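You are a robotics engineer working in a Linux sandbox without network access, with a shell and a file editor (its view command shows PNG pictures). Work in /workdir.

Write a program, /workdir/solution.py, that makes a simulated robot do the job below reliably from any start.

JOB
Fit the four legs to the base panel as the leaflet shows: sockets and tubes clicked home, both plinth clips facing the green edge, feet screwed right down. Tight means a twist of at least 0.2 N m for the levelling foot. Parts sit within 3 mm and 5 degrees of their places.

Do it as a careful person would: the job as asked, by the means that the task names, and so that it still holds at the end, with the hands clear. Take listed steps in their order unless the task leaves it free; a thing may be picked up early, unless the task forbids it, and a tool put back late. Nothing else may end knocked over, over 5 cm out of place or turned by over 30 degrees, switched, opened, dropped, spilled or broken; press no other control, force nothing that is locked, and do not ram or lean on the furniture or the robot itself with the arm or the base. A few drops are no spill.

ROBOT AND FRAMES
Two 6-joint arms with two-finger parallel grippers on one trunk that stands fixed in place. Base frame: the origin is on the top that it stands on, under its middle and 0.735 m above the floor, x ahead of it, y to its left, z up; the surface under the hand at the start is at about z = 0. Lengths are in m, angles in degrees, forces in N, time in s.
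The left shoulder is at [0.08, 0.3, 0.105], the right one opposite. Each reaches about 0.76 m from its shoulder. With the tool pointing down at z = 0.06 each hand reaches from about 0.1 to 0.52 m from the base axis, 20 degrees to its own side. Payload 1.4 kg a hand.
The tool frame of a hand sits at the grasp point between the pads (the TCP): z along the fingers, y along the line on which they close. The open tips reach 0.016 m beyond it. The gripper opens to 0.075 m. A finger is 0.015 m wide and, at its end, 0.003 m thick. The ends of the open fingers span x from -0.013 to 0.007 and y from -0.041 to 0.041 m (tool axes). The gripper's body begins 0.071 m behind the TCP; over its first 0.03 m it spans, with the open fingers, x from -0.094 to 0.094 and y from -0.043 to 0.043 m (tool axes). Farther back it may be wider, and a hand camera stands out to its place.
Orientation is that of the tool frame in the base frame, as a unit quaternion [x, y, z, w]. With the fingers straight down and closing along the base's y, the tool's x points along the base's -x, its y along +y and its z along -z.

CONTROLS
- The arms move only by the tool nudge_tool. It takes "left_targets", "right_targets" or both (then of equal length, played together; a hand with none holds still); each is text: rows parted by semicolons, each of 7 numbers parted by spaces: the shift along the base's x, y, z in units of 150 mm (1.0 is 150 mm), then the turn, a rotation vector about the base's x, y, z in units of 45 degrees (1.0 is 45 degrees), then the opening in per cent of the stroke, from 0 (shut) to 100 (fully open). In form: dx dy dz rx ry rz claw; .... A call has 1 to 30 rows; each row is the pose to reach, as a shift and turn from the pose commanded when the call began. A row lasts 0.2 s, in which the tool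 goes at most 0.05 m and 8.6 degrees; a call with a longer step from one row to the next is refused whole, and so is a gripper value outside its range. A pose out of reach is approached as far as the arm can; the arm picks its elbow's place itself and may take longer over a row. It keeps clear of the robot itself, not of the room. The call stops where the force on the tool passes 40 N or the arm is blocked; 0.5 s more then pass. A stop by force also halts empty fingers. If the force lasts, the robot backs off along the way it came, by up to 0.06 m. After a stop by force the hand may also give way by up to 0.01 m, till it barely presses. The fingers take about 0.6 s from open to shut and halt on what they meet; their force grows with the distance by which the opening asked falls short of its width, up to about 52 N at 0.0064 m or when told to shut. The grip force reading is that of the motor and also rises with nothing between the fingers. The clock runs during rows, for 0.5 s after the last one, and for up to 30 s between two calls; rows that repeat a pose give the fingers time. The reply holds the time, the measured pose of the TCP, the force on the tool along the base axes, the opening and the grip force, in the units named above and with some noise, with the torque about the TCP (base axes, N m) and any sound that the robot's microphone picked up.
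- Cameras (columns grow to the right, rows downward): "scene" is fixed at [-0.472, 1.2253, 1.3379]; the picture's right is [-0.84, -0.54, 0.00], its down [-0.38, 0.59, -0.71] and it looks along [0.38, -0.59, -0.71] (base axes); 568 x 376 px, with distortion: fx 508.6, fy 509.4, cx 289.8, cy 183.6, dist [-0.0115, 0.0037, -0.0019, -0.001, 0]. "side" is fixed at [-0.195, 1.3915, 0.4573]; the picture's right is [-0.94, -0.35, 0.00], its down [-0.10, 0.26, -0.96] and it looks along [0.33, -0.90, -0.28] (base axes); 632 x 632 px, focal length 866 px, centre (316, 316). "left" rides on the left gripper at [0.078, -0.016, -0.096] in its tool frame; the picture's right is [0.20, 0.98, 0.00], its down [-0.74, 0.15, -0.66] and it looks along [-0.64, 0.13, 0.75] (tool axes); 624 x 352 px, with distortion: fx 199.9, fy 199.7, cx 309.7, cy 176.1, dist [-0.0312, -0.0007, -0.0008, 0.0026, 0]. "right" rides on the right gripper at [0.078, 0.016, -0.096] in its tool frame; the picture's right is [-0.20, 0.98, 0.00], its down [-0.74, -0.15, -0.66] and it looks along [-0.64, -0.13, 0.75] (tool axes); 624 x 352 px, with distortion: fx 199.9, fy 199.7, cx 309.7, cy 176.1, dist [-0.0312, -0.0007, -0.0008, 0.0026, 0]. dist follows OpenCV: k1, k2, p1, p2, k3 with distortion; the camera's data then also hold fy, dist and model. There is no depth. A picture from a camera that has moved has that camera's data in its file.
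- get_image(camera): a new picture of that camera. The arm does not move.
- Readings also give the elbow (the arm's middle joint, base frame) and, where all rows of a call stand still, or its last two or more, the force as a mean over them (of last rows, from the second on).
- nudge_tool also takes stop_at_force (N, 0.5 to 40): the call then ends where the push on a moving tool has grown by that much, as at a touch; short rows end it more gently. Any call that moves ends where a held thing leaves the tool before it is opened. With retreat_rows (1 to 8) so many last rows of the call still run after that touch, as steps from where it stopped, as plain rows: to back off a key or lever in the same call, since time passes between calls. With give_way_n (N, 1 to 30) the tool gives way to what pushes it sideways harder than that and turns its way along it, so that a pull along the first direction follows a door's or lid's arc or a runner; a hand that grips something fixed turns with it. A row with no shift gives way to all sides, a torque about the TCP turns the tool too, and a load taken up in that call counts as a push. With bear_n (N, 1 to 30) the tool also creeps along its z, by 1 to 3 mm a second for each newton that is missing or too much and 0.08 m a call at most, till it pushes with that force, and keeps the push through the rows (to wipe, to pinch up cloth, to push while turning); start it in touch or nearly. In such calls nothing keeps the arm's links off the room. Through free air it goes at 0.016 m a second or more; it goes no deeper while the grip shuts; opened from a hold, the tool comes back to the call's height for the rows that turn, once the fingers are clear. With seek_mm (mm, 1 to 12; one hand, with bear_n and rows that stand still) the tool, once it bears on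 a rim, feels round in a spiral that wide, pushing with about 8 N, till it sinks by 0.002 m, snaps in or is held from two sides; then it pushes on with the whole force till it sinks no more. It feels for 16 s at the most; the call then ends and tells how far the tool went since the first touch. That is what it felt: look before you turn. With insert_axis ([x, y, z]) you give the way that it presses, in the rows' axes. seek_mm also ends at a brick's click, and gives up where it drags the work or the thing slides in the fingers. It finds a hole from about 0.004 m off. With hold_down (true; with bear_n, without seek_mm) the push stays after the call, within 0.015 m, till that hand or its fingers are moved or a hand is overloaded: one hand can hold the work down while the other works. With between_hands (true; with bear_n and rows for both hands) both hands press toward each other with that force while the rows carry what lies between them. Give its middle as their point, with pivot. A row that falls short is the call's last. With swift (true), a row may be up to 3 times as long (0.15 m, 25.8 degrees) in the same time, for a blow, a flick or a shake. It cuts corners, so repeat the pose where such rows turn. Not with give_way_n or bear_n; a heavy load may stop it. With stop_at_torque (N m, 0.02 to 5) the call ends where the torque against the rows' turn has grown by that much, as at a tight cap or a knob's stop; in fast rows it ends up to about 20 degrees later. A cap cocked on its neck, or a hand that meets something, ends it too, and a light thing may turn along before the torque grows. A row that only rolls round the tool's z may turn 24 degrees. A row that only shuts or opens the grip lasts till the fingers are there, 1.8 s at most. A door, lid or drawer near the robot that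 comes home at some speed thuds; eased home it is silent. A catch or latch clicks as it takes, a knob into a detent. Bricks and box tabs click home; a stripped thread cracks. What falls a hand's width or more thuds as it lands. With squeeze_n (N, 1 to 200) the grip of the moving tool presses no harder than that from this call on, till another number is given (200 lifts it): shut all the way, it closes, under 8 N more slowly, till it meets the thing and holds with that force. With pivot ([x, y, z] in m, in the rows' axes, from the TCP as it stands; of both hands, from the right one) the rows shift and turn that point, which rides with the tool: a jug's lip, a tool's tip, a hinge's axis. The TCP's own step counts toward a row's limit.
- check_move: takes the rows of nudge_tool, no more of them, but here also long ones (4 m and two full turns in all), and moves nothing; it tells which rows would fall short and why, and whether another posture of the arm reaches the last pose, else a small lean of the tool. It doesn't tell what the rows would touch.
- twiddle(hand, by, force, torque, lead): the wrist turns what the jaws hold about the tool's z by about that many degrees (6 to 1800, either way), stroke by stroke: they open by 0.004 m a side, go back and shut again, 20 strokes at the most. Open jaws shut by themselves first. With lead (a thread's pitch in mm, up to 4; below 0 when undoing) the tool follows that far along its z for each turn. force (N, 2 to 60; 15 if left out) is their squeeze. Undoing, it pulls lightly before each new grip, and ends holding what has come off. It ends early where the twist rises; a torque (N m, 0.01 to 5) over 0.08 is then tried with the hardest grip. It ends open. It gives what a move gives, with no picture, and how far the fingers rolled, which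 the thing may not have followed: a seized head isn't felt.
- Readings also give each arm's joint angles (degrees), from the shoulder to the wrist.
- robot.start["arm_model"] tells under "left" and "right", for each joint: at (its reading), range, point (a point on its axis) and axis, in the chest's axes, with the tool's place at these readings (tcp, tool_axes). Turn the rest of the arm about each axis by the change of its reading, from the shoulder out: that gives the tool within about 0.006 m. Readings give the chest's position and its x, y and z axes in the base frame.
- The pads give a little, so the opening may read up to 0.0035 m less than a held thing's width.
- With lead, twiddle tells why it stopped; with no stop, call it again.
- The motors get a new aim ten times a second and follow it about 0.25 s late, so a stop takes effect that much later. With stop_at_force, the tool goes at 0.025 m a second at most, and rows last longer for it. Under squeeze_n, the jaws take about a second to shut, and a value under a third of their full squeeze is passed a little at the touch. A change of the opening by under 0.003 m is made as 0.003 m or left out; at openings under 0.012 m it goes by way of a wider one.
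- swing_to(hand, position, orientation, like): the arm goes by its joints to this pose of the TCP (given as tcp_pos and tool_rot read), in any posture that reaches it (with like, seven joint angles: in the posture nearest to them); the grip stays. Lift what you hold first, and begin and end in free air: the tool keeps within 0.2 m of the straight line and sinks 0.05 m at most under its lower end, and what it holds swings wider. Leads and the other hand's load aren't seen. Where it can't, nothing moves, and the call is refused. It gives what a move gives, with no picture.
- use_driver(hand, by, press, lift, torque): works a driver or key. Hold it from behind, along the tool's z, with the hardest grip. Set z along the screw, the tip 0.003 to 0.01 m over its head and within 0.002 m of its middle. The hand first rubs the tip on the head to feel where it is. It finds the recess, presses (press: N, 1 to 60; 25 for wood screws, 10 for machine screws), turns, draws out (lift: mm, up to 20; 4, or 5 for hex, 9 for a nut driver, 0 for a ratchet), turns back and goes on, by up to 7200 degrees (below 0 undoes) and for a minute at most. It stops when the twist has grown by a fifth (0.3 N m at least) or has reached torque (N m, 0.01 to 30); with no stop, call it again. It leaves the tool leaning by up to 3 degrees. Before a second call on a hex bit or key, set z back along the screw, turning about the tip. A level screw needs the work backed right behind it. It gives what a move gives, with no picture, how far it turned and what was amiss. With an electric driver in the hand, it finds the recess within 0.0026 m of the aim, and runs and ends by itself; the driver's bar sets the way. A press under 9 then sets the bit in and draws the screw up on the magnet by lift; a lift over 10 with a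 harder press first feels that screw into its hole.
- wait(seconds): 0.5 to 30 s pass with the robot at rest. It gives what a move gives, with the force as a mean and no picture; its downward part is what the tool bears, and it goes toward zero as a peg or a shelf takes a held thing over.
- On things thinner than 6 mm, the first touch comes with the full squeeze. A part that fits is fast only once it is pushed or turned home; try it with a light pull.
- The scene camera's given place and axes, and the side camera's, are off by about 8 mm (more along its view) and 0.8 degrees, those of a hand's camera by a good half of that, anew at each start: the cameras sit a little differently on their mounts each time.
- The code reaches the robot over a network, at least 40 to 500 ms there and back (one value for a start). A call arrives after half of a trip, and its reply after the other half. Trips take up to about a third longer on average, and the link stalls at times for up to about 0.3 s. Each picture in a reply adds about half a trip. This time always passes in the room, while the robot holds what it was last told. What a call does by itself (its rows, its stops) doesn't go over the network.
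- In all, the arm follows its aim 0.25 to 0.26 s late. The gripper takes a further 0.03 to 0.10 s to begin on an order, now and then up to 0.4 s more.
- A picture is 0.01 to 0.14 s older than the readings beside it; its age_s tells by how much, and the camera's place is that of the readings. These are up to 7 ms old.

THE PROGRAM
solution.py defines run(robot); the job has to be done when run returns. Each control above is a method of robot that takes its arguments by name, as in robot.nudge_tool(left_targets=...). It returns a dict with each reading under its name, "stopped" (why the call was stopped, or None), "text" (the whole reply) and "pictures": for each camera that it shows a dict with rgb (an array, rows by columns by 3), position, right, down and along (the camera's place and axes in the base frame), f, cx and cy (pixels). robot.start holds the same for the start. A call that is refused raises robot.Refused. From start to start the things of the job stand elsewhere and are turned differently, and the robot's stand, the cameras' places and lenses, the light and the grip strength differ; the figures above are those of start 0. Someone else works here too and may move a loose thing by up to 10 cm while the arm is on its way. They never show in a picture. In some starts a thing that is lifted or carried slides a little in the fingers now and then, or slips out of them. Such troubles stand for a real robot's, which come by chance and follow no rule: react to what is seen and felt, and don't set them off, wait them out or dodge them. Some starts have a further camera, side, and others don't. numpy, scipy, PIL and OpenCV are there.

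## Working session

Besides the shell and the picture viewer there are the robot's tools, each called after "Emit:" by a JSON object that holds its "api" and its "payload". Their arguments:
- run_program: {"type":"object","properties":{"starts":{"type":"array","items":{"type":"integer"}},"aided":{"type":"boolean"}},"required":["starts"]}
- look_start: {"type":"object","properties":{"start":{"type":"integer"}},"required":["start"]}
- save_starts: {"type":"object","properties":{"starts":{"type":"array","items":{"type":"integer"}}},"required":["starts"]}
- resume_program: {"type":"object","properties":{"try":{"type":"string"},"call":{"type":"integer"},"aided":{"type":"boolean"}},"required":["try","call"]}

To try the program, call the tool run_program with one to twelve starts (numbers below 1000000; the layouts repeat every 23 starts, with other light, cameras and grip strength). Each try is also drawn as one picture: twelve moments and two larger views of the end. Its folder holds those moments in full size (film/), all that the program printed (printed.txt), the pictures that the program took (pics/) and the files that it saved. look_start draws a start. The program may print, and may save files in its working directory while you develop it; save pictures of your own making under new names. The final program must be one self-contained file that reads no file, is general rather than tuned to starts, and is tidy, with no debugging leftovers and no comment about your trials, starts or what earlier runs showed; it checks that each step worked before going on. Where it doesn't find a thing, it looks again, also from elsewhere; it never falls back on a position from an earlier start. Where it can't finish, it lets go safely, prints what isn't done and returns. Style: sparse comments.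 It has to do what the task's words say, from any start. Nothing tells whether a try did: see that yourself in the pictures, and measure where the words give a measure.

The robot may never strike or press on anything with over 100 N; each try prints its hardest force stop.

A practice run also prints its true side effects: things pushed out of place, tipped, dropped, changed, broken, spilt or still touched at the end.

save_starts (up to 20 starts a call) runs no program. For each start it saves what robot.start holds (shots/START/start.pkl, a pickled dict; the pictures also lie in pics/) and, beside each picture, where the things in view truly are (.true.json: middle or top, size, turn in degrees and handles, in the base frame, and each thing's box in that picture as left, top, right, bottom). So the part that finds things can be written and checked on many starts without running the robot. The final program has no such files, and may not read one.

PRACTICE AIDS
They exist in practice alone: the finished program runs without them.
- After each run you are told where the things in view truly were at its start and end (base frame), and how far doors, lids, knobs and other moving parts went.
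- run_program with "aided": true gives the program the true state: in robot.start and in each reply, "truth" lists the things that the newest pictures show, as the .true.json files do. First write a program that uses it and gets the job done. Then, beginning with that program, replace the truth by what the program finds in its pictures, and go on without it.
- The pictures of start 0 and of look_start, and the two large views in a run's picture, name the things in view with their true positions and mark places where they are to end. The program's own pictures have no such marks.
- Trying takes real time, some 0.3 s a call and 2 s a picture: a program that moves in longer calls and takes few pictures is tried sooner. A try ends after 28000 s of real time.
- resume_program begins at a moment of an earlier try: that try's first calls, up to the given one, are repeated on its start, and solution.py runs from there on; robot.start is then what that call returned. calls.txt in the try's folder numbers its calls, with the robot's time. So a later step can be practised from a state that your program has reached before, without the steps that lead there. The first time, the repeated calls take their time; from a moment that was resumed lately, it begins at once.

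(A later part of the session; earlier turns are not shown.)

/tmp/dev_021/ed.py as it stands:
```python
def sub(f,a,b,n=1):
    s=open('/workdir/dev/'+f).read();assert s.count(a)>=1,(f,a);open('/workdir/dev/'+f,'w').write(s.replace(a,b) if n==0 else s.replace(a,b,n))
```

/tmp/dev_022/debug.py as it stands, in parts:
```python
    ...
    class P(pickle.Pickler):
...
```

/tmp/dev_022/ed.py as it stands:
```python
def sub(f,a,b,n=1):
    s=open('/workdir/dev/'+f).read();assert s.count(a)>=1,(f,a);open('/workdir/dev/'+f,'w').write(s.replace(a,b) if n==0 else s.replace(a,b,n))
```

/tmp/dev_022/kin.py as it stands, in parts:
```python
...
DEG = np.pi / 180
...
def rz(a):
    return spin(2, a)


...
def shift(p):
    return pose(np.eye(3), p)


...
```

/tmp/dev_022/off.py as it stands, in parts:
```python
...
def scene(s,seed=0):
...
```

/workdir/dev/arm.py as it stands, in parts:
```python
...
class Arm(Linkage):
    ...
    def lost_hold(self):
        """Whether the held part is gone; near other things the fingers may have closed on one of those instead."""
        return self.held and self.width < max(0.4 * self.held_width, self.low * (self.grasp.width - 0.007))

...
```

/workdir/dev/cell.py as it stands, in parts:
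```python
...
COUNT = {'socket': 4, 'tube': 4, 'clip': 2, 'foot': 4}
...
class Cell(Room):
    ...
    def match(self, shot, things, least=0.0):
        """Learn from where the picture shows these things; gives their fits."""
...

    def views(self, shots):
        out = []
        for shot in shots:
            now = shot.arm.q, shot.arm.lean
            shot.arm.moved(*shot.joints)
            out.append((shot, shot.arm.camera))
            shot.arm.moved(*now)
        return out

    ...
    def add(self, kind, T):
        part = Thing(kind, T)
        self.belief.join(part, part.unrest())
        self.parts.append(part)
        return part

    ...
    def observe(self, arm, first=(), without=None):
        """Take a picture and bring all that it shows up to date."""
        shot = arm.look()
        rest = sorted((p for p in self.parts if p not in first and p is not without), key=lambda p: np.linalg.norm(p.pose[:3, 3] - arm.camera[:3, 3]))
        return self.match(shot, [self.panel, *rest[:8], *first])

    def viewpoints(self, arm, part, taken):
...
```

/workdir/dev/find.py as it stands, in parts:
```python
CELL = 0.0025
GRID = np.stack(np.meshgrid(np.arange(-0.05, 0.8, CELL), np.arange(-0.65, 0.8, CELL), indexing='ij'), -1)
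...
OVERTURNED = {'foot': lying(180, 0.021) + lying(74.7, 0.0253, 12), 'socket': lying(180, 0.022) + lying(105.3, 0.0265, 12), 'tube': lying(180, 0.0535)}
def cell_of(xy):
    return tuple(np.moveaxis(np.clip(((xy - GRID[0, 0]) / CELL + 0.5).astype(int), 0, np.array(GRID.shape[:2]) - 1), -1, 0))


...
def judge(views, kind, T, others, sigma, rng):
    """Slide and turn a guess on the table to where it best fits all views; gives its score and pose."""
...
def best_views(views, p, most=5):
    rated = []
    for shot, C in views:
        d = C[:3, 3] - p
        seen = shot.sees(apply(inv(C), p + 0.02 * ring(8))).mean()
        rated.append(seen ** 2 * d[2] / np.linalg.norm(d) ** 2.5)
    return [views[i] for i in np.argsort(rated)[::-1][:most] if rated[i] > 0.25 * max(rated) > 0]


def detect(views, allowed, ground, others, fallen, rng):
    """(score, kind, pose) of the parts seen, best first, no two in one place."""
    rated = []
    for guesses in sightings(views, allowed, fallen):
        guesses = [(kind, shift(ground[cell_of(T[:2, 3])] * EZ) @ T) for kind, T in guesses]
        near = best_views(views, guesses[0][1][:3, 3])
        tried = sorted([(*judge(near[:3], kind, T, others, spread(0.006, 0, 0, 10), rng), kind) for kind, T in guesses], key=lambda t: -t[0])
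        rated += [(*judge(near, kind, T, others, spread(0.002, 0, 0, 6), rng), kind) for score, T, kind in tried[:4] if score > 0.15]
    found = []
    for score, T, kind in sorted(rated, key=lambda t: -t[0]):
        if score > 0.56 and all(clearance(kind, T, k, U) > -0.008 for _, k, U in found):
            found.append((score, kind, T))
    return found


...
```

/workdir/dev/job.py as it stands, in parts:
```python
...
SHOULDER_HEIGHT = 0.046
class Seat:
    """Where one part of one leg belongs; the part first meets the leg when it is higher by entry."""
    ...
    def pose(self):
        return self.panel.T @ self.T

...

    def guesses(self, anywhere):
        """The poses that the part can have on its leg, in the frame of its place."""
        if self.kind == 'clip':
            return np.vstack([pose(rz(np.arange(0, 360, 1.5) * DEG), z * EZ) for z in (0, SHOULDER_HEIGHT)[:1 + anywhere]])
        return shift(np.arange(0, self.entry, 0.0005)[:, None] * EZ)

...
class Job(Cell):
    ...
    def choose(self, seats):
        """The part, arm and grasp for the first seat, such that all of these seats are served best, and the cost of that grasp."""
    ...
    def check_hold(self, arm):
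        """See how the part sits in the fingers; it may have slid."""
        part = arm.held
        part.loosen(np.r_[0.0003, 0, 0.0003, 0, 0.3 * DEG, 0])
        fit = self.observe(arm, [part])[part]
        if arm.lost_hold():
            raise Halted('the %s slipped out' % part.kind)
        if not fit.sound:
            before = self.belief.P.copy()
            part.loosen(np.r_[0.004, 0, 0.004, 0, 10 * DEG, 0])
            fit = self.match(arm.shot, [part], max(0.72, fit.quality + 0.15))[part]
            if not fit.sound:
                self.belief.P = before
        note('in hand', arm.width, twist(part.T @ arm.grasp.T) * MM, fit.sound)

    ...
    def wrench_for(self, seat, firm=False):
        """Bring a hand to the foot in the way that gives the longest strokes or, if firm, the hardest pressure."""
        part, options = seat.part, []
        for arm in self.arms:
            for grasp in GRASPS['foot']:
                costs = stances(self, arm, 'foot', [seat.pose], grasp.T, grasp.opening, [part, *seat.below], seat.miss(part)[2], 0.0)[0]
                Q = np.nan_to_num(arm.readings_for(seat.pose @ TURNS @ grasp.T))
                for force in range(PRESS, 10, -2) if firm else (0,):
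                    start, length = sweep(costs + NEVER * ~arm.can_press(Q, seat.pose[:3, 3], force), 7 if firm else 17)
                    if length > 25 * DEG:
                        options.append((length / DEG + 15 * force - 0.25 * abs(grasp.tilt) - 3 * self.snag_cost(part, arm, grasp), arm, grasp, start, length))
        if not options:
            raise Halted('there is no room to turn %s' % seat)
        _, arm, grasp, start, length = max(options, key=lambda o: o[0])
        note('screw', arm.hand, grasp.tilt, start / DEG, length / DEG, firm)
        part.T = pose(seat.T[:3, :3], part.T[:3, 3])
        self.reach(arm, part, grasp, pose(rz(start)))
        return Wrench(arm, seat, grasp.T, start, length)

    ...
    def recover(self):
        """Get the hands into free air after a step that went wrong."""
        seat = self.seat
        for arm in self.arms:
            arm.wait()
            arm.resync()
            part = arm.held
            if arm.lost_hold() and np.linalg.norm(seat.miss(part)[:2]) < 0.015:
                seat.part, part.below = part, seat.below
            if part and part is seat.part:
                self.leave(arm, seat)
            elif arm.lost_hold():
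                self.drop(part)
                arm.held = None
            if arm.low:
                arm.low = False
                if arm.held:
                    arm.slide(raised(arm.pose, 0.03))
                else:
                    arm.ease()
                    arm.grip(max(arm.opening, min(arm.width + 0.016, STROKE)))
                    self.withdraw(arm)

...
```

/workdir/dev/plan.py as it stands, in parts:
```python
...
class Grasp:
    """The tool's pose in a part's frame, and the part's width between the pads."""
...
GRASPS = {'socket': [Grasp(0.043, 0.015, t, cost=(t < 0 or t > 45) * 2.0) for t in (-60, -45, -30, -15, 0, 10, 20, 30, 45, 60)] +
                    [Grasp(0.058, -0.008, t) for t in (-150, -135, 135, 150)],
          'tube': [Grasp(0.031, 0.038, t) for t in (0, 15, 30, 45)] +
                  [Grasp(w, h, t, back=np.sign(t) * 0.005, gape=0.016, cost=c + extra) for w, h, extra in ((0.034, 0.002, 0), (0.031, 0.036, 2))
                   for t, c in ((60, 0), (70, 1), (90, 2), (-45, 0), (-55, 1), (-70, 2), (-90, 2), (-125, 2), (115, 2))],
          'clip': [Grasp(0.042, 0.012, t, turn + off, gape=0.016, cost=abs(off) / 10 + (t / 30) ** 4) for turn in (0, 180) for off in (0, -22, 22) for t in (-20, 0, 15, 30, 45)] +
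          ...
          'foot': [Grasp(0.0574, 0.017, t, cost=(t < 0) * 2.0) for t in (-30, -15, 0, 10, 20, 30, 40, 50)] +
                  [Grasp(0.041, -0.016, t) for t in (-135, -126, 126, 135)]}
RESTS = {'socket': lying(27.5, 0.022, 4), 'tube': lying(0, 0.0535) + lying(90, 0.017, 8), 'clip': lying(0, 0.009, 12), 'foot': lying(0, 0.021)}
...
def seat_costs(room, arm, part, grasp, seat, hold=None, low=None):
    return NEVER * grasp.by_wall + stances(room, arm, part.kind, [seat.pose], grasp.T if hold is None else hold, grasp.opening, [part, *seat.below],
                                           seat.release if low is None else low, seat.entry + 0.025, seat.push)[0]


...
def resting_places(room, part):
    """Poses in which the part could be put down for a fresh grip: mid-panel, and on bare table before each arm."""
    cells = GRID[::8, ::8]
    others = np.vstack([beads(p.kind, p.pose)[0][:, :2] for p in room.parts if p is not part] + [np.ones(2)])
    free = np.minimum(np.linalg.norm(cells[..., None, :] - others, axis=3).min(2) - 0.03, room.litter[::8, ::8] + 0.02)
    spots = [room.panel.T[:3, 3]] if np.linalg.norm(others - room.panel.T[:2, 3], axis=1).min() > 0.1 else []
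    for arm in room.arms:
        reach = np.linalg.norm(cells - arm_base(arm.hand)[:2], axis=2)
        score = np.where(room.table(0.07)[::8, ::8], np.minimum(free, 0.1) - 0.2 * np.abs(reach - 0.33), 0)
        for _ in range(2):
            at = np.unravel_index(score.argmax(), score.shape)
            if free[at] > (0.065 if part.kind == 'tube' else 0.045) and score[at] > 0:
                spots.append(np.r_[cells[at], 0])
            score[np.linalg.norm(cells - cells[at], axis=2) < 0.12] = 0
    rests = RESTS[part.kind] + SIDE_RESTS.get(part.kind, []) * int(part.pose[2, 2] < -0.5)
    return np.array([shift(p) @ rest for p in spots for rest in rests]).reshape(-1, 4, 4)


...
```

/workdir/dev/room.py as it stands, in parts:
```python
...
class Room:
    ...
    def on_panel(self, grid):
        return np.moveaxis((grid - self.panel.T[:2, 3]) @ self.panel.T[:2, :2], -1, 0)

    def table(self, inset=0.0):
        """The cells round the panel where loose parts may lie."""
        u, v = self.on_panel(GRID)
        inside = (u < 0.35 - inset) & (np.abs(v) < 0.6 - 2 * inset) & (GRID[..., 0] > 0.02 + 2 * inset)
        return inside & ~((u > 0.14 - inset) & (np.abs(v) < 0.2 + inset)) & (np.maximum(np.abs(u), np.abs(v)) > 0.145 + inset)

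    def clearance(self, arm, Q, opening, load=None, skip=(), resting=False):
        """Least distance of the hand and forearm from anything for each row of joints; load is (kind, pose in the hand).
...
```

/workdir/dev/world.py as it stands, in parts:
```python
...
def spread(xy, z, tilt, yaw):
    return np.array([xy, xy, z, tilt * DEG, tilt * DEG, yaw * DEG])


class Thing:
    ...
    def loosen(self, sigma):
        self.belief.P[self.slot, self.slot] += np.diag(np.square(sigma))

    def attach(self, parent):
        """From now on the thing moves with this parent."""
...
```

```bash
cd /workdir/runs; for f in 01[5-9]_*/notes.txt 02[0-3]_*/notes.txt; do grep -n -E "slipped out|left the|has left|thud" $f | grep -v "dropped on purpose" | head -4 | sed "s|^|${f%/notes.txt} |" | cut -c1-220; done | grep -v "^023" | head -40
```

```text
021_start12 624:920 #680 said ['stopped in row 6 (right hand): the held thing left the tool; the commanded pose is now the measured one']
021_start12 625:920 #680 TROUBLE the right arm: stopped in row 6 (right hand): the held thing left the tool; the commanded pose is now the measured one
022_start15 546:892 #602 said ['stopped in row 13 (left hand): the held thing left the tool; the commanded pose is now the measured one']
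022_start15 547:892 #602 TROUBLE the left arm stopped in row 13 (left hand): the held thing left the tool; the commanded pose is now the measured one
```

```bash
cd /workdir/runs; grep -h -E "DROP" 023_*/notes.txt | cut -d' ' -f3- | sort | cut -c1-170 | awk '{print}' | head -90; grep -E "FAILED" 023_*/notes.txt | cut -c1-150
```

```text
DROP clip  [0.269 0.077 0.165] [0.004 -0.001 1.0] -> [([0.367, -0.089, 0.009], -19.0, 0)]
DROP clip  [0.274 -0.022 0.157] [0.011 0.008 1.0] -> [([0.097, -0.079, 0.009], -173.0, 180)]
DROP clip  [0.275 -0.021 0.155] [0.017 -0.019 1.0] -> [([0.232, 0.104, 0.027], -144.0, 180)]
DROP clip  [0.275 0.076 0.154] [0.015 0.025 1.0] -> [([0.31, -0.121, 0.009], 108.0, 180)]
DROP clip  [0.28 0.15 0.163] [0.005 -0.002 1.0] -> [([0.303, 0.198, 0.027], -101.0, 17)]
DROP clip  [0.308 0.047 0.281] [-0.043 -0.242 0.969] -> [([0.338, 0.07, 0.027], -69.0, 0)]
DROP clip  [0.352 0.032 0.164] [-0.05 -0.048 0.998] -> [([0.451, -0.022, 0.027], -128.0, 0)]
DROP clip low [0.273 0.151 0.141] [0.001 0.01 1.0] -> [([0.267, 0.149, 0.093], -85.0, 9)]
DROP clip low [0.276 0.083 0.119] [-0.001 0.025 1.0] -> [([0.267, 0.081, 0.09], -94.0, 7)]
DROP clip low [0.276 0.148 0.111] [0.005 -0.005 1.0] -> [([0.268, 0.148, 0.059], -82.0, 1)]
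DROP clip low [0.276 0.148 0.115] [0.01 0.032 0.999] -> [([0.268, 0.15, 0.059], -96.0, 0)]
DROP clip low [0.276 0.249 0.127] [0.009 0.001 1.0] -> [([0.268, 0.25, 0.059], -84.0, 0)]
DROP foot  [0.264 0.089 0.21] [-0.102 0.031 0.994] -> []
DROP foot  [0.274 0.147 0.175] [0.005 -0.003 1.0] -> [([0.411, 0.193, 0.039], -80.0, 180)]
DROP foot  [0.325 -0.173 0.119] [-0.027 0.01 1.0] -> [([0.212, -0.273, 0.021], 33.0, 180)]
DROP foot  [0.346 -0.077 0.182] [-0.084 -0.05 0.995] -> [([0.479, -0.111, 0.021], 56.0, 180)]
DROP foot  [0.357 -0.09 0.178] [-0.101 -0.033 0.994] -> []
DROP foot  [0.401 -0.089 0.101] [0.135 -0.055 0.989] -> [([0.348, -0.191, 0.026], 29.0, 74)]
DROP foot  [0.413 0.589 0.063] [-0.727 0.425 -0.539] -> []
DROP foot  [0.431 -0.126 0.275] [-0.189 -0.033 0.982] -> [([0.395, -0.092, 0.039], 46.0, 0)]
DROP foot  [0.459 0.152 0.17] [0.01 -0.004 1.0] -> [([0.486, 0.452, 0.026], 105.0, 74)]
DROP foot  [0.53 -0.049 0.264] [-0.181 -0.096 0.979] -> [([0.621, -0.12, 0.026], -179.0, 74)]
DROP foot  [0.558 0.316 0.256] [-0.167 0.062 0.984] -> [([0.669, 0.575, 0.021], -29.0, 180)]
DROP foot low [0.275 -0.018 0.136] [0.018 0.005 1.0] -> [([0.274, -0.02, 0.134], -179.0, 0)]
DROP foot low [0.277 0.151 0.138] [0.009 -0.009 1.0] -> [([0.274, 0.15, 0.134], -135.0, 0)]
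DROP foot low [0.454 -0.023 0.154] [0.008 0.006 1.0] -> [([0.454, -0.02, 0.134], -11.0, 0)]
DROP foot low [0.454 0.079 0.154] [0.003 -0.013 1.0] -> [([0.455, 0.079, 0.134], -125.0, 0)]
DROP foot low [0.459 -0.018 0.154] [-0.003 0.008 1.0] -> [([0.455, -0.02, 0.134], 36.0, 0)]
DROP socket  [0.262 0.006 0.1] [0.162 -0.037 0.986] -> [([0.413, -0.12, 0.026], -41.0, 105)]
DROP socket  [0.432 -0.061 0.075] [-0.017 -0.018 1.0] -> [([0.354, -0.137, 0.028], -91.0, 0)]
DROP socket  [0.46 0.151 0.059] [0.009 -0.002 1.0] -> [([0.401, 0.2, 0.04], -73.0, 33)]
DROP socket low [0.266 0.249 0.029] [0.005 -0.004 1.0] -> [([0.273, 0.25, 0.032], 37.0, 4)]
DROP socket low [0.267 0.08 0.046] [-0.023 -0.008 1.0] -> [([0.272, 0.075, 0.038], -71.0, 15)]
DROP socket low [0.272 0.152 0.029] [0.009 -0.009 1.0] -> [([0.275, 0.15, 0.034], -10.0, 1)]
DROP socket low [0.274 0.082 0.047] [-0.006 -0.004 1.0] -> [([0.275, 0.08, 0.038], -60.0, 1)]
DROP socket low [0.274 0.25 0.039] [0.013 -0.005 1.0] -> [([0.272, 0.249, 0.038], -57.0, 13)]
DROP socket low [0.276 0.147 0.031] [0.007 -0.003 1.0] -> [([0.275, 0.149, 0.034], -162.0, 2)]
DROP socket low [0.276 0.249 0.031] [0.007 0.001 1.0] -> [([0.275, 0.251, 0.034], -60.0, 0)]
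DROP socket low [0.277 0.149 0.031] [-0.001 0.01 1.0] -> [([0.275, 0.149, 0.035], 32.0, 2)]
DROP socket low [0.277 0.25 0.046] [-0.01 0.005 1.0] -> [([0.271, 0.251, 0.038], 134.0, 8)]
DROP socket low [0.355 0.287 0.057] [0.009 -0.006 1.0] -> [([0.355, 0.286, 0.028], -90.0, 0)]
DROP socket low [0.448 0.246 0.054] [-0.004 0.0 1.0] -> [([0.439, 0.25, 0.04], -140.0, 28)]
DROP socket low [0.451 0.076 0.027] [0.016 -0.004 1.0] -> [([0.455, 0.078, 0.034], -36.0, 5)]
DROP socket low [0.452 0.075 0.051] [-0.017 0.003 1.0] -> [([0.453, 0.08, 0.038], -116.0, 6)]
DROP socket low [0.455 0.08 0.045] [0.003 0.007 1.0] -> [([0.456, 0.08, 0.038], -161.0, 2)]
DROP socket low [0.456 -0.025 0.045] [0.008 0.003 1.0] -> [([0.458, -0.021, 0.038], -46.0, 8)]
DROP socket low [0.456 0.246 0.037] [0.021 -0.005 1.0] -> [([0.455, 0.25, 0.038], -115.0, 2)]
DROP socket low [0.457 0.153 0.045] [-0.002 -0.006 1.0] -> [([0.456, 0.149, 0.038], -93.0, 2)]
DROP socket low [0.457 0.253 0.038] [0.012 -0.013 1.0] -> [([0.455, 0.249, 0.038], 17.0, 2)]
DROP socket low [0.458 -0.021 0.03] [0.018 0.001 1.0] -> [([0.454, -0.017, 0.035], 15.0, 8)]
DROP socket low [0.462 -0.019 0.048] [-0.006 0.006 1.0] -> [([0.455, -0.02, 0.039], 151.0, 1)]
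DROP socket low [0.466 0.053 0.039] [0.004 0.007 1.0] -> [([0.455, 0.05, 0.038], -150.0, 0)]
DROP tube  [0.272 0.148 0.124] [0.02 -0.013 1.0] -> [([0.276, 0.159, 0.104], -133.0, 20)]
DROP tube  [0.3 -0.205 0.082] [0.873 0.005 0.488] -> [([0.263, -0.224, 0.017], 81.0, 90)]
DROP tube  [0.364 0.166 0.096] [0.02 1.0 -0.022] -> [([0.384, 0.225, 0.035], -15.0, 90)]
DROP tube  [0.394 0.215 0.159] [-0.072 -0.152 0.986] -> [([0.419, 0.299, 0.017], 80.0, 90)]
DROP tube low [0.153 -0.154 0.047] [0.967 -0.255 0.0] -> [([0.157, -0.15, 0.017], 75.0, 90)]
DROP tube low [0.267 0.076 0.095] [0.002 0.0 1.0] -> [([0.264, 0.071, 0.095], 60.0, 16)]
DROP tube low [0.28 -0.021 0.108] [-0.003 0.013 1.0] -> [([0.269, -0.006, 0.095], -51.0, 18)]
DROP tube low [0.398 0.028 0.106] [-0.026 0.017 1.0] -> [([0.405, 0.029, 0.078], -78.0, 1)]
DROP tube low [0.454 0.25 0.109] [-0.018 0.0 1.0] -> [([0.478, 0.202, 0.053], -87.0, 115)]
DROP tube low [0.457 0.151 0.083] [0.029 -0.021 0.999] -> [([0.454, 0.15, 0.078], -85.0, 0)]
DROP tube low [0.458 -0.018 0.107] [-0.004 -0.003 1.0] -> [([0.455, -0.02, 0.078], -89.0, 0)]
023_start1/notes.txt:1191 #877 FAILED the front left tube gave up on the front left tube
023_start1/notes.txt:2398 #1713 FAILED the back right foot gave up on the back right foot
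023_start13/notes.txt:3240 #2500 FAILED the back right foot gave up on the back right foot
023_start13/notes.txt:3522 #2759 FAILED the back left foot gave up on the back left foot
023_start16/notes.txt:1687 #1301 FAILED the front left clip gave up on the front left clip
023_start16/notes.txt:2225 #1678 FAILED the back left foot gave up on the back left foot
023_start17/notes.txt:4064 #3184 FAILED the back right foot gave up on the back right foot
023_start2/notes.txt:955 #450 FAILED the front left socket gave up on the front left socket
023_start22/notes.txt:1442 #1284 FAILED the back right socket gave up on the back right socket
023_start22/notes.txt:2076 #1819 FAILED the back left socket gave up on the back left socket
023_start22/notes.txt:3478 #3075 FAILED the front right socket the socket does not go in
023_start22/notes.txt:4152 #3676 FAILED the front left socket the socket does not go in
023_start3/notes.txt:1366 #806 FAILED the front left clip gave up on the front left clip
023_start7/notes.txt:1737 #1181 FAILED the front left clip no clip was found
023_start7/notes.txt:2833 #1816 FAILED the back left foot no foot can be reached
```

```bash
cd /workdir/dev; export OMP_NUM_THREADS=1 OPENBLAS_NUM_THREADS=1; rm -rf /tmp/dev_023; cp -r /workdir/dev /tmp/dev_023; python3 - <<'E'
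from ed import sub
# 1 never pull up a part that has entered its leg
sub('job.py',"""            if arm.lost_hold() and np.linalg.norm(seat.miss(part)[:2]) < 0.015:
                seat.part, part.below = part, seat.below
""","""            if arm.lost_hold() and np.linalg.norm(seat.miss(part)[:2]) < 0.015 or part and arm.low and seat.entered(part):
                seat.part, part.below = part, seat.below
""")
sub('job.py',"""    def guesses(self, anywhere):""","""    def entered(self, part):
        miss = self.miss(part)
        return np.linalg.norm(miss[:2]) < 0.004 and miss[2] < self.entry - 0.0045

    def guesses(self, anywhere):""")
sub('job.py',"for z in (0, SHOULDER_HEIGHT)[:1 + anywhere]])","for z in (0, SHOULDER_HEIGHT, 0.032)[:1 + 2 * anywhere]])")
# panel re-lock
sub('cell.py',"""        return self.match(shot, [self.panel, *rest[:8], *first])
""","""        fit = self.match(shot, [self.panel]).get(self.panel)
        if fit and fit.count > 60 and fit.quality < 0.4:
            self.rematch(shot, self.panel, spread(0.004, 0.002, 1, 2), 0.7)
        return self.match(shot, [*rest[:8], *first])
""")
sub('cell.py',"""    def views(self, shots):""","""    def rematch(self, shot, thing, sigma, least):
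        \"\"\"Look for a thing that may have been jolted by sigma; nothing changes unless it fits better than least.\"\"\"
        before = self.belief.P.copy()
        thing.loosen(sigma)
        fit = self.match(shot, [thing], least)[thing]
        if not fit.sound:
            self.belief.P = before
        return fit

    def views(self, shots):""")
sub('job.py',"""            before = self.belief.P.copy()
            part.loosen(np.r_[0.004, 0, 0.004, 0, 10 * DEG, 0])
            fit = self.match(arm.shot, [part], max(0.72, fit.quality + 0.15))[part]
            if not fit.sound:
                self.belief.P = before
""","""            fit = self.rematch(arm.shot, part, np.r_[0.004, 0, 0.004, 0, 10 * DEG, 0], max(0.72, fit.quality + 0.15))
""")
# 2 more grasps for parts on their sides
sub('plan.py',"""                    [Grasp(0.058, -0.008, t) for t in (-150, -135, 135, 150)],""",
"""                    [Grasp(0.043, 0.012, t, cost=3) for t in (-90, 90)] + [Grasp(0.058, -0.008, t) for t in (-150, -135, -110, 110, 135, 150)],""")
sub('plan.py',"""                  [Grasp(0.041, -0.016, t) for t in (-135, -126, 126, 135)]}""",
"""                  [Grasp(0.0574, 0.02, t, back=np.sign(t) * 0.005, cost=4) for t in (-80, -50, 57, 80)] + [Grasp(0.041, -0.016, t) for t in (-135, -126, 126, 135)]}""")
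sub('plan.py',"int(part.pose[2, 2] < -0.5)","int(part.pose[2, 2] < 0.5)")
sub('job.py',"""            for grasp in GRASPS['foot']:
                costs = stances""","""            for grasp in (g for g in GRASPS['foot'] if -30 <= g.tilt <= 50):
                costs = stances""")
# 4 the kinds that are looked for are the likelier ones
sub('find.py',"""        rated += [(*judge(near, kind, T, others, spread(0.002, 0, 0, 6), rng), kind) for score, T, kind in tried[:4] if score > 0.15]
    found = []
    for score, T, kind in sorted(rated, key=lambda t: -t[0]):""","""        rated += [(*judge(near, kind, T, others, spread(0.002, 0, 0, 6), rng), kind) for score, T, kind in tried[:4] if score > 0.15]
    found = []
    for score, T, kind in sorted(rated, key=likelihood, reverse=True):""")
sub('find.py',"""for kind, T in guesses], key=lambda t: -t[0])""","""for kind, T in guesses], key=likelihood, reverse=True)""")
sub('find.py',"""    rated = []
    for guesses in sightings""","""    def likelihood(rating):
        return rating[0] + 0.08 * (rating[2] in fallen)

    rated = []
    for guesses in sightings""")
E
sed -n 1,60p t13.py; grep -n -E "DROP|TROUBLE|put down|shove|reach|found|FAILED|deliver" ../runs/023_start2/notes.txt | sed -n 1,60p | cut -c1-170
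```

```text
from off import *
exec(open('debug.py').read().split('def note')[0]); exec('def freeze'+open('debug.py').read().split('def freeze')[1])
kind=sys.argv[1]
for s in (map(int,sys.argv[3].split(',')) if len(sys.argv)>3 else range(23)):
    job=scene(s,int(sys.argv[2]) if len(sys.argv)>2 else 0);out=''
    job.litter=cv2.distanceTransform((np.abs(job.on_panel(GRID)).max(0)>.155).astype(np.uint8),cv2.DIST_L2,5)*CELL
    order=list(COUNT)
    job.parts=[p for p in job.parts if order.index(p.kind)>=order.index(kind)]
    holes=list(HOLES[kind])
    seats=[Seat(job.panel,kind,h) for h in holes]
    for k in order[:order.index(kind)]:
        for h in ([0,1] if k=='clip' else range(4)):
            p=job.add(k,Seat(job.panel,k,h).pose);p.attach(job.panel)
            if h in holes: seats[holes.index(h)].below.append(p)
    t0=time.time()
    while seats and any(p.kind==kind and p.parent is None for p in job.parts):
        p,a,g,c=job.choose(seats)
        if c>=NEVER: out+=' XXXX %s'%[p.T[:2,3] for p in job.parts if p.kind==kind and p.parent is None];break
        c=pick_costs(job,a,p,g).min();d=seat_costs(job,a,p,g,seats[0]).min()
        out+=' | %s%d %.0f+%s'%(a.hand[0],g.tilt,c,'%.0f'%d if job.rests is None or d<job.rests[1].min() else 'R%.0f'%job.rests[1].min())
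        p.T=seats.pop(0).T;p.parent=job.panel
    print(s,out,'%.0fs'%(time.time()-t0))

33:106 #61 found foot 0.9615 [0.485 -0.285 0.021] [0.0 0.0 1.0]
34:106 #61 found tube 0.9548 [0.077 -0.115 0.017] [0.846 0.533 0.0]
35:106 #61 found socket 0.9541 [0.221 -0.074 0.028] [0.0 0.0 1.0]
36:106 #61 found foot 0.9427 [0.327 -0.221 0.021] [0.0 0.0 1.0]
37:106 #61 found tube 0.9424 [0.167 -0.24 0.017] [0.722 0.692 0.0]
38:106 #61 found tube 0.9238 [0.324 0.524 0.017] [0.691 -0.723 0.0]
39:106 #61 found tube 0.9031 [0.243 0.505 0.017] [0.159 -0.987 0.0]
40:106 #61 found foot 0.9011 [0.533 0.546 0.021] [0.0 0.0 1.0]
41:106 #61 found foot 0.8898 [0.413 0.54 0.021] [0.0 0.0 1.0]
42:106 #61 found socket 0.8873 [0.37 -0.081 0.022] [0.459 -0.048 0.887]
43:106 #61 found socket 0.8129 [0.339 0.352 0.022] [0.345 0.307 0.887]
44:106 #61 found clip 0.8047 [0.449 -0.166 0.009] [0.0 0.0 1.0]
45:106 #61 found clip 0.7868 [0.406 0.312 0.009] [0.0 0.0 1.0]
46:106 #61 found socket 0.7752 [0.099 0.654 0.022] [-0.05 -0.459 0.887]
64:106 #61 reach left socket [0.095 0.656 0.022] tilt 20
67:122 #66 TROUBLE the socket has moved
72:137 #76 found socket 0.8447 [0.099 0.655 0.022] [-0.316 -0.336 0.887]
76:137 #76 reach left socket [0.099 0.655 0.022] tilt 10
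86:161 #90 deliver 2 0.03558
112:199 #114 reach left socket [0.22 -0.073 0.028] tilt 10
124:222 #130 deliver 3 0.0008908
148:255 #153 reach right socket [0.371 -0.08 0.022] tilt 30
163:286 #171 deliver 0 1.041
165:291 #174 DROP socket  [0.262 0.006 0.1] [0.162 -0.037 0.986] -> [([0.413, -0.12, 0.026], -41.0, 105)]
166:293 #175 TROUBLE dropped on purpose
194:372 #219 found socket 0.8995 [0.407 -0.123 0.026] [0.746 0.612 -0.264]
203:372 #219 shove 1.031 right [0.387 -0.161 0.041] [0.402 -0.104 0.041]
211:410 #234 found socket 0.9723 [0.406 -0.084 0.026] [0.603 0.753 -0.264]
215:410 #234 shove 4.083 left [0.429 -0.047 0.043] [0.388 -0.089 0.043]
228:472 #258 found socket 0.8196 [0.372 -0.115 0.026] [0.632 0.728 -0.264]
233:472 #258 shove 0.5449 left [0.335 -0.139 0.03] [0.376 -0.097 0.03]
244:527 #276 found socket 0.935 [0.4 -0.081 0.026] [0.769 0.582 -0.264]
248:527 #276 shove 2.078 right [0.348 -0.073 0.042] [0.405 -0.088 0.042]
260:587 #297 found socket 0.9409 [0.429 -0.086 0.026] [0.874 0.407 -0.264]
265:587 #297 shove 0.7992 left [0.381 -0.075 0.043] [0.438 -0.09 0.043]
276:643 #316 found socket 0.9714 [0.463 -0.098 0.026] [0.916 0.301 -0.264]
280:643 #316 shove 3.342 right [0.49 -0.14 0.041] [0.449 -0.098 0.041]
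288:675 #331 found socket 0.831 [0.452 -0.067 0.026] [0.9 -0.347 -0.264]
292:675 #331 shove 8.725 left [0.454 -0.02 0.043] [0.439 -0.077 0.043]
305:733 #354 found socket 0.9505 [0.445 -0.109 0.026] [0.963 -0.052 -0.264]
310:733 #354 shove 3.309 right [0.474 -0.15 0.037] [0.432 -0.108 0.037]
319:769 #370 found socket 0.9364 [0.457 -0.066 0.026] [0.828 -0.495 -0.264]
323:769 #370 reach left socket [0.338 0.353 0.022] tilt 20
327:786 #376 TROUBLE the socket has moved
334:806 #390 found socket 0.8897 [0.339 0.35 0.022] [0.461 0.019 0.887]
339:806 #390 reach left socket [0.339 0.35 0.022] tilt 30
349:827 #403 deliver 0 0.9911
379:867 #430 TROUBLE no socket can be reached
381:876 #432 TROUBLE no socket can be reached
383:885 #434 TROUBLE no socket can be reached
385:894 #436 TROUBLE no socket can be reached
387:903 #438 TROUBLE no socket can be reached
389:912 #440 TROUBLE no socket can be reached
391:920 #442 TROUBLE no socket can be reached
393:929 #444 TROUBLE no socket can be reached
395:938 #446 TROUBLE no socket can be reached
397:947 #448 TROUBLE no socket can be reached
398:955 #450 FAILED the front left socket gave up on the front left socket
401:955 #450 reach right tube [0.076 -0.115 0.017] tilt 70
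412:985 #465 deliver 2 3.159
```

```bash
cd /workdir/dev; export OMP_NUM_THREADS=1 OPENBLAS_NUM_THREADS=1; python3 - <<'E'
from ed import sub
sub('cell.py',"""        fit = self.match(shot, [self.panel]).get(self.panel)
        if fit and fit.count > 60 and fit.quality < 0.4:
            self.rematch(shot, self.panel, spread(0.004, 0.002, 1, 2), 0.7)
        return self.match(shot, [*rest[:8], *first])
""","""        fits = self.match(shot, [self.panel, *rest[:8], *first])
        fit = fits.get(self.panel)
        if fit and fit.count > 60 and fit.quality < 0.4 and self.rematch(shot, self.panel, spread(0.004, 0.002, 1, 2), 0.7).sound:
            fits = self.match(shot, first)
        return fits
""")
E
cat > t42.py <<'E'
from off import *
kind=sys.argv[1];rng=np.random.default_rng(int(sys.argv[2]))
for n in range(int(sys.argv[3])):
    s=rng.integers(23);job=scene(s)
    job.litter=cv2.distanceTransform((np.abs(job.on_panel(GRID)).max(0)>.155).astype(np.uint8),cv2.DIST_L2,5)*CELL
    order=list(COUNT)
    job.parts=[p for p in job.parts if order.index(p.kind)>order.index(kind)]
    seat=Seat(job.panel,kind,rng.integers(4))
    for k in order[:order.index(kind)]:
        for h in ([0,1] if k=='clip' else range(4)):
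            p=job.add(k,Seat(job.panel,k,h).pose);p.attach(job.panel)
            if h==seat.hole: seat.below.append(p)
    tab=job.table(0.03)
    while True:
        xy=job.panel.T[:2,3]+rng.normal(0,.17,2)
        onp=np.abs(xy-job.panel.T[:2,3]).max()<.11
        T=shift([*xy,.018*onp])@pose(rz(rng.uniform(0,6.3)))@OVERTURNED[kind][rng.choice([0,1,1])]
        if (tab[cell_of(xy)] or onp) and all(clearance(kind,T,o.kind,o.pose)>0.003 for o in job.parts): break
    p=job.add(kind,T);t0=time.time()
    p,a,g,c=job.choose([seat])
    d=seat_costs(job,a,p,g,seat).min()
    print(s,T[:3,3].round(2),T[:3,2].round(2),'%s%d c%.0f'%(a.hand[0],g.tilt,c),'direct %.0f'%d,'rest',job.rests and '%.0f'%job.rests[1].min(),'%.0fs'%(time.time()-t0),flush=True)
E
(python3 t42.py socket 0 24 > /tmp/a.txt &  python3 t42.py foot 0 24 > /tmp/b.txt; wait); cat /tmp/a.txt /tmp/b.txt
```

```text
19 [0.34 0.27 0.04] [ 0.  0. -1.] l135 c1 direct 1000 rest 12 4s
18 [ 0.15 -0.04  0.03] [ 0.96  0.02 -0.26] l110 c0 direct 1000 rest 16 4s
19 [0.15 0.04 0.02] [ 0. -0. -1.] r150 c1 direct 1000 rest 12 4s
0 [0.43 0.34 0.02] [ 0.  0. -1.] l-135 c3 direct 1000 rest 12 4s
2 [0.41 0.15 0.04] [-0.36  0.89 -0.26] l-60 c2 direct 1000 rest 12 5s
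11 [0.31 0.41 0.03] [-0.68 -0.68 -0.26] l-60 c10 direct 1000 rest 12 4s
1 [ 0.29 -0.03  0.02] [ 0.  0. -1.] r-135 c0 direct 1000 rest 12 5s
14 [ 0.42 -0.08  0.04] [ 0.3   0.92 -0.26] l-60 c2 direct 1000 rest 12 4s
21 [0.26 0.1  0.04] [-0.08 -0.96 -0.26] r-60 c2 direct 1000 rest 12 4s
17 [0.47 0.16 0.04] [-0.12 -0.96 -0.26] r-60 c2 direct 1000 rest 16 4s
21 [0.32 0.43 0.03] [ 0.96 -0.1  -0.26] l110 c5 direct 1000 rest 12 4s
19 [0.15 0.04 0.03] [-0.1  -0.96 -0.26] r-60 c2 direct 1000 rest 12 4s
4 [0.43 0.07 0.04] [ 0.  0. -1.] l-135 c0 direct 1000 rest 12 4s
17 [ 0.41 -0.03  0.04] [ 0. -0. -1.] r150 c1 direct 1000 rest 12 4s
1 [0.41 0.23 0.04] [ 0.41 -0.87 -0.26] l110 c0 direct 1000 rest 12 5s
14 [0.43 0.02 0.04] [-0.83  0.48 -0.26] r-60 c3 direct 1000 rest 12 4s
19 [ 0.36 -0.09  0.03] [ 0.9   0.35 -0.26] r135 c0 direct 1000 rest 12 4s
8 [0.27 0.12 0.04] [ 0.64 -0.72 -0.26] r-60 c2 direct 1000 rest 12 5s
20 [0.11 0.45 0.03] [-0.39  0.88 -0.26] l110 c3 direct 1000 rest 12 5s
1 [ 0.34 -0.09  0.03] [ 0.63 -0.73 -0.26] l135 c0 direct 1000 rest 12 5s
22 [0.32 0.03 0.04] [-0.2  -0.94 -0.26] r-60 c2 direct 1000 rest 12 4s
3 [0.29 0.15 0.04] [-0.85 -0.46 -0.26] r-60 c2 direct 1000 rest 16 4s
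17 [ 0.42 -0.02  0.04] [ 0.82  0.51 -0.26] r135 c0 direct 1000 rest 12 4s
22 [0.36 0.02 0.04] [ 0.96 -0.12 -0.26] l135 c0 direct 1000 rest 12 3s
19 [0.34 0.27 0.04] [ 0.  0. -1.] l126 c1 direct 1000 rest 12 3s
18 [ 0.15 -0.04  0.03] [0.96 0.02 0.26] r-80 c5 direct 1000 rest 12 3s
19 [0.15 0.04 0.02] [ 0. -0. -1.] r-126 c1 direct 1000 rest 12 2s
0 [0.43 0.34 0.02] [ 0.  0. -1.] l135 c2 direct 1000 rest 12 2s
2 [0.1  0.37 0.03] [-0.79 -0.55  0.26] l20 c1000 direct 0 rest 12 3s
7 [0.31 0.31 0.03] [-0.68 -0.68  0.26] l-50 c4 direct 1 rest None 0s
1 [ 0.29 -0.03  0.02] [ 0.  0. -1.] r-126 c1 direct 1000 rest 12 3s
14 [ 0.42 -0.08  0.04] [0.3  0.92 0.26] r80 c5 direct 1000 rest 12 3s
21 [0.15 0.27 0.02] [ 0.  0. -1.] l20 c1000 direct 0 rest 12 3s
16 [0.39 0.07 0.04] [-0.96  0.11  0.26] l-50 c15 direct 1 rest 12 3s
7 [ 0.47 -0.32  0.03] [0.95 0.17 0.26] r126 c6 direct 1000 rest 12 2s
16 [0.35 0.2  0.04] [ 0. -0. -1.] r-126 c1 direct 1000 rest 12 2s
6 [0.12 0.14 0.02] [ 0.  0. -1.] r-126 c1 direct 1000 rest 12 3s
2 [0.14 0.16 0.03] [-0.83  0.5   0.26] l-50 c5 direct 1 rest None 0s
18 [0.54 0.3  0.03] [-0.91 -0.32  0.26] l30 c1000 direct 0 rest 12 3s
5 [0.32 0.18 0.04] [-0. -0. -1.] r-126 c1 direct 1000 rest 12 2s
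14 [ 0.36 -0.29  0.03] [0.9  0.35 0.26] r126 c6 direct 1000 rest 12 2s
8 [ 0.38 -0.09  0.03] [ 0.96 -0.01  0.26] l126 c6 direct 1000 rest 12 2s
16 [0.47 0.14 0.04] [ 0.   -0.96  0.26] l-80 c9 direct 1000 rest 12 3s
14 [ 0.28 -0.37  0.03] [ 0.96 -0.09  0.26] r57 c7 direct 0 rest None 0s
0 [0.36 0.12 0.04] [ 0.96 -0.12  0.26] l126 c35 direct 1000 rest 12 2s
13 [ 0.26 -0.21  0.02] [ 0. -0. -1.] r-126 c1 direct 1000 rest 12 2s
1 [0.15 0.08 0.02] [ 0.  0. -1.] r-126 c1 direct 1000 rest 12 2s
9 [0.46 0.06 0.04] [ 0.  0. -1.] r-126 c1 direct 1000 rest 12 2s
```

```bash
cd /workdir/runs; awk '$1>2150' 023_start13/notes.txt | grep -E "DROP|TROUBLE|put down|shove|reach|found|FAILED|deliver|gripped|in hand|gone" | cut -c1-150 | head -90
```

```text
2162 #1482 in hand 0.0568 [1.8 -0.1 -0.8 -0.7 -3.4 1.0] True
2180 #1499 in hand 0.0568 [1.9 -0.1 -0.8 -0.6 -3.6 0.9] True
2195 #1513 in hand 0.0568 [1.9 -0.1 -0.8 -0.8 -4.0 1.1] True
2208 #1527 in hand 0.0568 [1.9 -0.1 -0.7 -0.8 -4.3 1.2] True
2228 #1544 in hand 0.0568 [1.9 -0.1 -0.7 -0.8 -4.5 1.1] True
2242 #1558 in hand 0.0568 [1.9 -0.1 -0.7 -0.8 -4.8 1.1] True
2256 #1572 in hand 0.0568 [1.9 -0.1 -0.7 -0.9 -5.1 1.2] True
2276 #1590 in hand 0.0568 [1.9 -0.1 -0.8 -0.9 -5.3 1.2] True
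2290 #1604 in hand 0.0568 [1.9 -0.1 -0.7 -0.9 -5.5 1.1] True
2304 #1618 in hand 0.0568 [2.0 -0.1 -0.7 -0.8 -5.7 0.9] True
2320 #1632 TROUBLE the foot does not go in
2324 #1635 deliver 2 2.565
2326 #1638 in hand 0.0568 [2.0 -0.2 -0.8 -0.8 -6.0 0.9] True
2328 #1641 in hand 0.0568 [2.0 -0.2 -0.8 -0.8 -6.1 0.8] True
2343 #1655 in hand 0.0568 [2.0 -0.2 -0.8 -0.8 -6.3 0.8] True
2357 #1669 in hand 0.0568 [2.0 -0.2 -0.7 -0.8 -6.6 0.7] True
2376 #1686 in hand 0.0568 [1.9 -0.2 -0.6 -0.6 -7.0 0.4] True
2390 #1700 in hand 0.0568 [1.9 -0.2 -0.6 -0.6 -7.3 0.4] True
2404 #1714 in hand 0.0568 [2.0 -0.2 -0.6 -0.6 -7.5 0.4] True
2422 #1731 in hand 0.0568 [2.0 -0.2 -0.6 -0.6 -7.7 0.3] True
2436 #1745 in hand 0.0568 [2.0 -0.2 -0.6 -0.6 -8.0 0.3] True
2450 #1759 in hand 0.0568 [2.1 -0.2 -0.7 -0.6 -8.2 0.2] True
2469 #1776 in hand 0.0568 [2.1 -0.2 -0.7 -0.6 -8.4 0.2] True
2484 #1791 in hand 0.0568 [2.1 -0.2 -0.7 -0.6 -8.7 0.2] True
2498 #1805 in hand 0.0568 [2.0 -0.2 -0.6 -0.6 -8.9 0.2] True
2518 #1823 in hand 0.0568 [2.0 -0.2 -0.6 -0.7 -9.3 0.3] True
2532 #1837 in hand 0.0568 [2.1 -0.2 -0.6 -0.7 -9.6 0.2] True
2546 #1851 in hand 0.0568 [2.1 -0.2 -0.6 -0.7 -9.9 0.2] True
2564 #1868 in hand 0.0568 [2.1 -0.2 -0.6 -0.7 -10.1 0.2] True
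2578 #1882 in hand 0.0568 [2.0 -0.2 -0.6 -0.7 -10.2 0.2] True
2592 #1896 in hand 0.0568 [2.0 -0.2 -0.6 -0.7 -10.3 0.3] True
2608 #1910 TROUBLE the foot does not go in
2612 #1913 deliver 2 2.322
2612 #1913 put down 0.9098 [0.49 -0.21 0.021] [0.0 0.0 1.0]
2623 #1918 in hand 0.0568 [2.1 -0.2 -0.6 -0.7 -10.7 0.2] True
2632 #1925 reach right foot [0.486 -0.215 0.021] tilt 30
2646 #1935 gripped 0.0568 [1.0 0.4 1.0 0.7 -0.5 2.1]
2650 #1939 in hand 0.0568 [-1.8 0.1 -0.9 -1.7 0.8 -3.0] True
2650 #1939 deliver 2 0.1273
2655 #1943 in hand 0.0568 [-1.8 0.1 -0.9 -1.5 0.8 -2.7] True
2659 #1947 in hand 0.0568 [-1.7 0.1 -0.9 -1.2 0.8 -2.3] True
2674 #1961 in hand 0.0568 [-1.2 0.1 -0.6 -1.1 1.3 -1.9] True
2688 #1975 in hand 0.0568 [-0.8 0.1 -0.2 -0.3 2.1 -0.6] True
2708 #1993 in hand 0.0568 [-0.8 0.1 -0.1 -0.3 2.1 -0.7] False
2722 #2007 in hand 0.0568 [-0.8 0.1 -0.1 -0.3 2.1 -0.7] False
2736 #2021 in hand 0.0568 [-2.5 0.0 -0.6 1.6 7.6 3.0] True
2756 #2038 in hand 0.0568 [-2.4 -0.0 -0.3 2.2 8.0 4.1] True
2770 #2052 in hand 0.0568 [-2.4 -0.1 -0.0 2.7 8.7 5.1] True
2784 #2066 in hand 0.0568 [-2.6 -0.1 0.1 3.3 9.6 6.1] True
2803 #2083 in hand 0.0568 [-2.6 -0.2 0.0 3.6 10.3 6.6] True
2817 #2097 in hand 0.0568 [-2.7 -0.2 -0.0 3.8 10.9 7.0] True
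2831 #2111 in hand 0.0568 [-2.7 -0.2 0.0 3.8 10.9 7.0] False
2850 #2128 in hand 0.0568 [-2.7 -0.2 0.2 4.1 12.1 7.3] True
2864 #2142 in hand 0.0568 [-2.7 -0.2 0.3 4.1 12.1 7.4] False
2878 #2156 in hand 0.0568 [-2.8 -0.2 0.3 4.1 12.1 7.4] False
2896 #2173 in hand 0.0568 [-2.8 -0.2 0.3 4.1 12.1 7.4] False
2910 #2187 in hand 0.0568 [-2.8 -0.2 0.3 4.1 12.1 7.4] False
2924 #2201 in hand 0.0568 [-2.8 -0.2 0.4 4.1 12.1 7.4] False
2940 #2215 TROUBLE the foot does not go in
2944 #2218 deliver 2 0.2357
2948 #2222 in hand 0.0568 [-2.8 -0.2 0.7 4.4 13.7 7.7] True
2952 #2226 in hand 0.0568 [-2.4 -0.2 0.7 4.4 13.4 7.8] True
2967 #2241 in hand 0.0568 [-2.3 -0.2 0.7 4.6 14.1 7.9] True
2981 #2255 in hand 0.0568 [-2.5 -0.2 0.0 4.6 13.7 8.0] True
3000 #2272 in hand 0.0568 [-2.8 -0.2 -0.6 4.7 14.0 8.2] True
3014 #2286 in hand 0.0568 [-2.8 -0.2 -0.7 4.8 14.1 8.3] True
3028 #2300 in hand 0.0568 [-2.9 -0.2 -0.8 4.9 14.3 8.4] True
3047 #2317 in hand 0.0568 [-3.1 -0.1 -0.9 4.9 15.0 8.3] True
3061 #2331 in hand 0.0568 [-3.2 -0.1 -0.9 4.9 15.0 8.3] False
3075 #2345 in hand 0.0568 [-3.2 -0.1 -0.9 4.9 15.0 8.3] False
3095 #2363 in hand 0.0564 [-3.0 -0.1 -0.8 4.9 15.1 8.3] True
3109 #2377 in hand 0.0564 [-3.0 -0.1 -0.8 4.9 15.1 8.3] False
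3123 #2391 in hand 0.0564 [-3.0 -0.1 -0.8 4.9 15.0 8.3] False
3144 #2409 in hand 0.0564 [-3.0 -0.1 -0.8 5.0 15.5 8.3] True
3157 #2423 in hand 0.0564 [-3.3 -0.1 -0.9 5.0 16.1 8.3] True
3171 #2437 in hand 0.0564 [-3.5 -0.1 -1.0 5.1 16.5 8.4] True
3192 #2455 in hand 0.0564 [-3.8 -0.1 -1.1 5.2 16.8 8.5] True
3206 #2469 in hand 0.0564 [-3.8 -0.1 -1.2 5.2 16.9 8.5] True
3220 #2483 in hand 0.0564 [-3.8 -0.1 -1.2 5.3 16.8 8.6] True
3236 #2497 TROUBLE the foot does not go in
3240 #2500 FAILED the back right foot gave up on the back right foot
3240 #2500 deliver 3 1000
3240 #2500 put down 0.2706 [0.39 -0.29 0.021] [0.0 0.0 1.0]
3245 #2504 in hand 0.0564 [-3.8 -0.1 -1.2 5.3 17.2 8.6] True
3256 #2514 reach right foot [0.389 -0.291 0.021] tilt 30
3268 #2524 gripped 0.0558 [0.2 -1.1 0.4 -0.5 -0.2 -1.1]
3271 #2527 in hand 0.0558 [-0.732 0.044 -0.933 0.602 0.236 0.897] True
3271 #2527 deliver 3 1000
3271 #2527 put down 0.1076 [0.39 -0.29 0.021] [0.0 0.0 1.0]
3274 #2530 in hand 0.0558 [-0.706 0.052 -0.983 0.633 0.244 0.932] True
```

```bash
cd /workdir/runs; awk '$1>1700 && $1<2170' 023_start13/notes.txt | grep -E "DROP|TROUBLE|put down|shove|reach|found|FAILED|deliver|gripped|in hand|gone|left|hover|sunk|tried" | grep -v travel| cut -c1-150 | head -70; awk '$1>2140 && $1<2200' 023_start13/notes.txt | grep -E "fits|hover|sunk|tried" | cut -c1-150
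```

```text
1736 #1194 found socket 0.9662 [0.454 0.148 0.046] [0.0 0.0 1.0]
1736 #1194 found socket 0.9182 [0.273 -0.018 0.04] [-0.352 0.299 0.887]
1736 #1194 found tube 0.9006 [0.25 0.151 0.035] [0.969 -0.247 0.0]
1736 #1194 found foot 0.5627 [0.259 -0.242 0.021] [0.0 0.0 -1.0]
1822 #1250 found tube 0.7182 [0.475 -0.004 0.072] [0.0 0.0 1.0]
1822 #1250 shove 2.956 left [0.217 -0.218 0.02] [0.274 -0.233 0.02]
1895 #1274 found foot 0.9732 [0.302 -0.255 0.025] [-0.759 -0.595 0.264]
2000 #1342 found socket 0.8953 [0.451 -0.017 0.04] [0.197 -0.418 0.887]
2000 #1342 found socket 0.7333 [0.004 0.001 0.022] [-0.461 0.03 0.887]
2000 #1342 reach right foot [0.302 -0.255 0.025] tilt -30
2026 #1353 gripped 0.0568 [-1.4 -1.3 1.2 -0.2 -0.4 -0.0]
2030 #1357 in hand 0.0568 [1.4 -0.2 -0.6 0.2 -0.2 -0.6] True
2030 #1357 deliver 2 2.796
2037 #1361 in hand 0.0568 [1.4 -0.2 -0.7 0.2 -0.2 -0.6] True
2040 #1364 in hand 0.0568 [1.4 -0.1 -0.7 0.3 -0.4 -0.8] True
2054 #1378 in hand 0.0568 [1.6 -0.1 -0.8 0.4 -0.7 -0.9] True
2068 #1392 in hand 0.0568 [1.7 -0.1 -0.8 0.3 -1.1 -0.7] True
2080 #1404 hover [-6.4 4.1 49.2 6.4 -2.4]
2084 #1406 sunk [-9.2 5.2 51.2 8.1 -4.3] [-4.7 -2.0 6.0]
2087 #1409 in hand 0.0568 [1.8 -0.1 -0.8 0.2 -1.6 -0.5] True
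2101 #1423 in hand 0.0568 [1.8 -0.1 -0.9 0.1 -2.0 -0.4] True
2115 #1437 in hand 0.0568 [1.9 -0.1 -0.9 0.0 -2.4 -0.3] True
2128 #1449 hover [-7.0 3.8 48.6 4.0 0.2]
2131 #1451 sunk [-10.3 5.5 50.4 5.4 -1.0] [-4.0 -1.9 6.4]
2134 #1454 in hand 0.0568 [1.9 -0.1 -0.9 -0.2 -2.8 0.1] True
2148 #1468 in hand 0.0568 [1.8 -0.1 -0.8 -0.5 -3.1 0.6] True
2162 #1482 in hand 0.0568 [1.8 -0.1 -0.8 -0.7 -3.4 1.0] True
2148 #1468 fits v378 p32/1.00/0.8 t20/0.90/3.0 f58/0.84/0.6
2162 #1482 fits v379 p32/1.00/1.0 t21/1.00/2.4 f57/0.88/0.4
2175 #1494 hover [-5.4 1.2 48.8 4.4 0.3]
2178 #1496 sunk [-8.3 2.0 49.8 5.8 -1.3] [-4.1 -2.3 6.2]
2180 #1499 fits v380 p35/1.00/0.6 t23/1.00/1.8 f57/0.84/0.4
2195 #1513 fits v381 p18/1.00/0.8! f57/0.89/0.5
```

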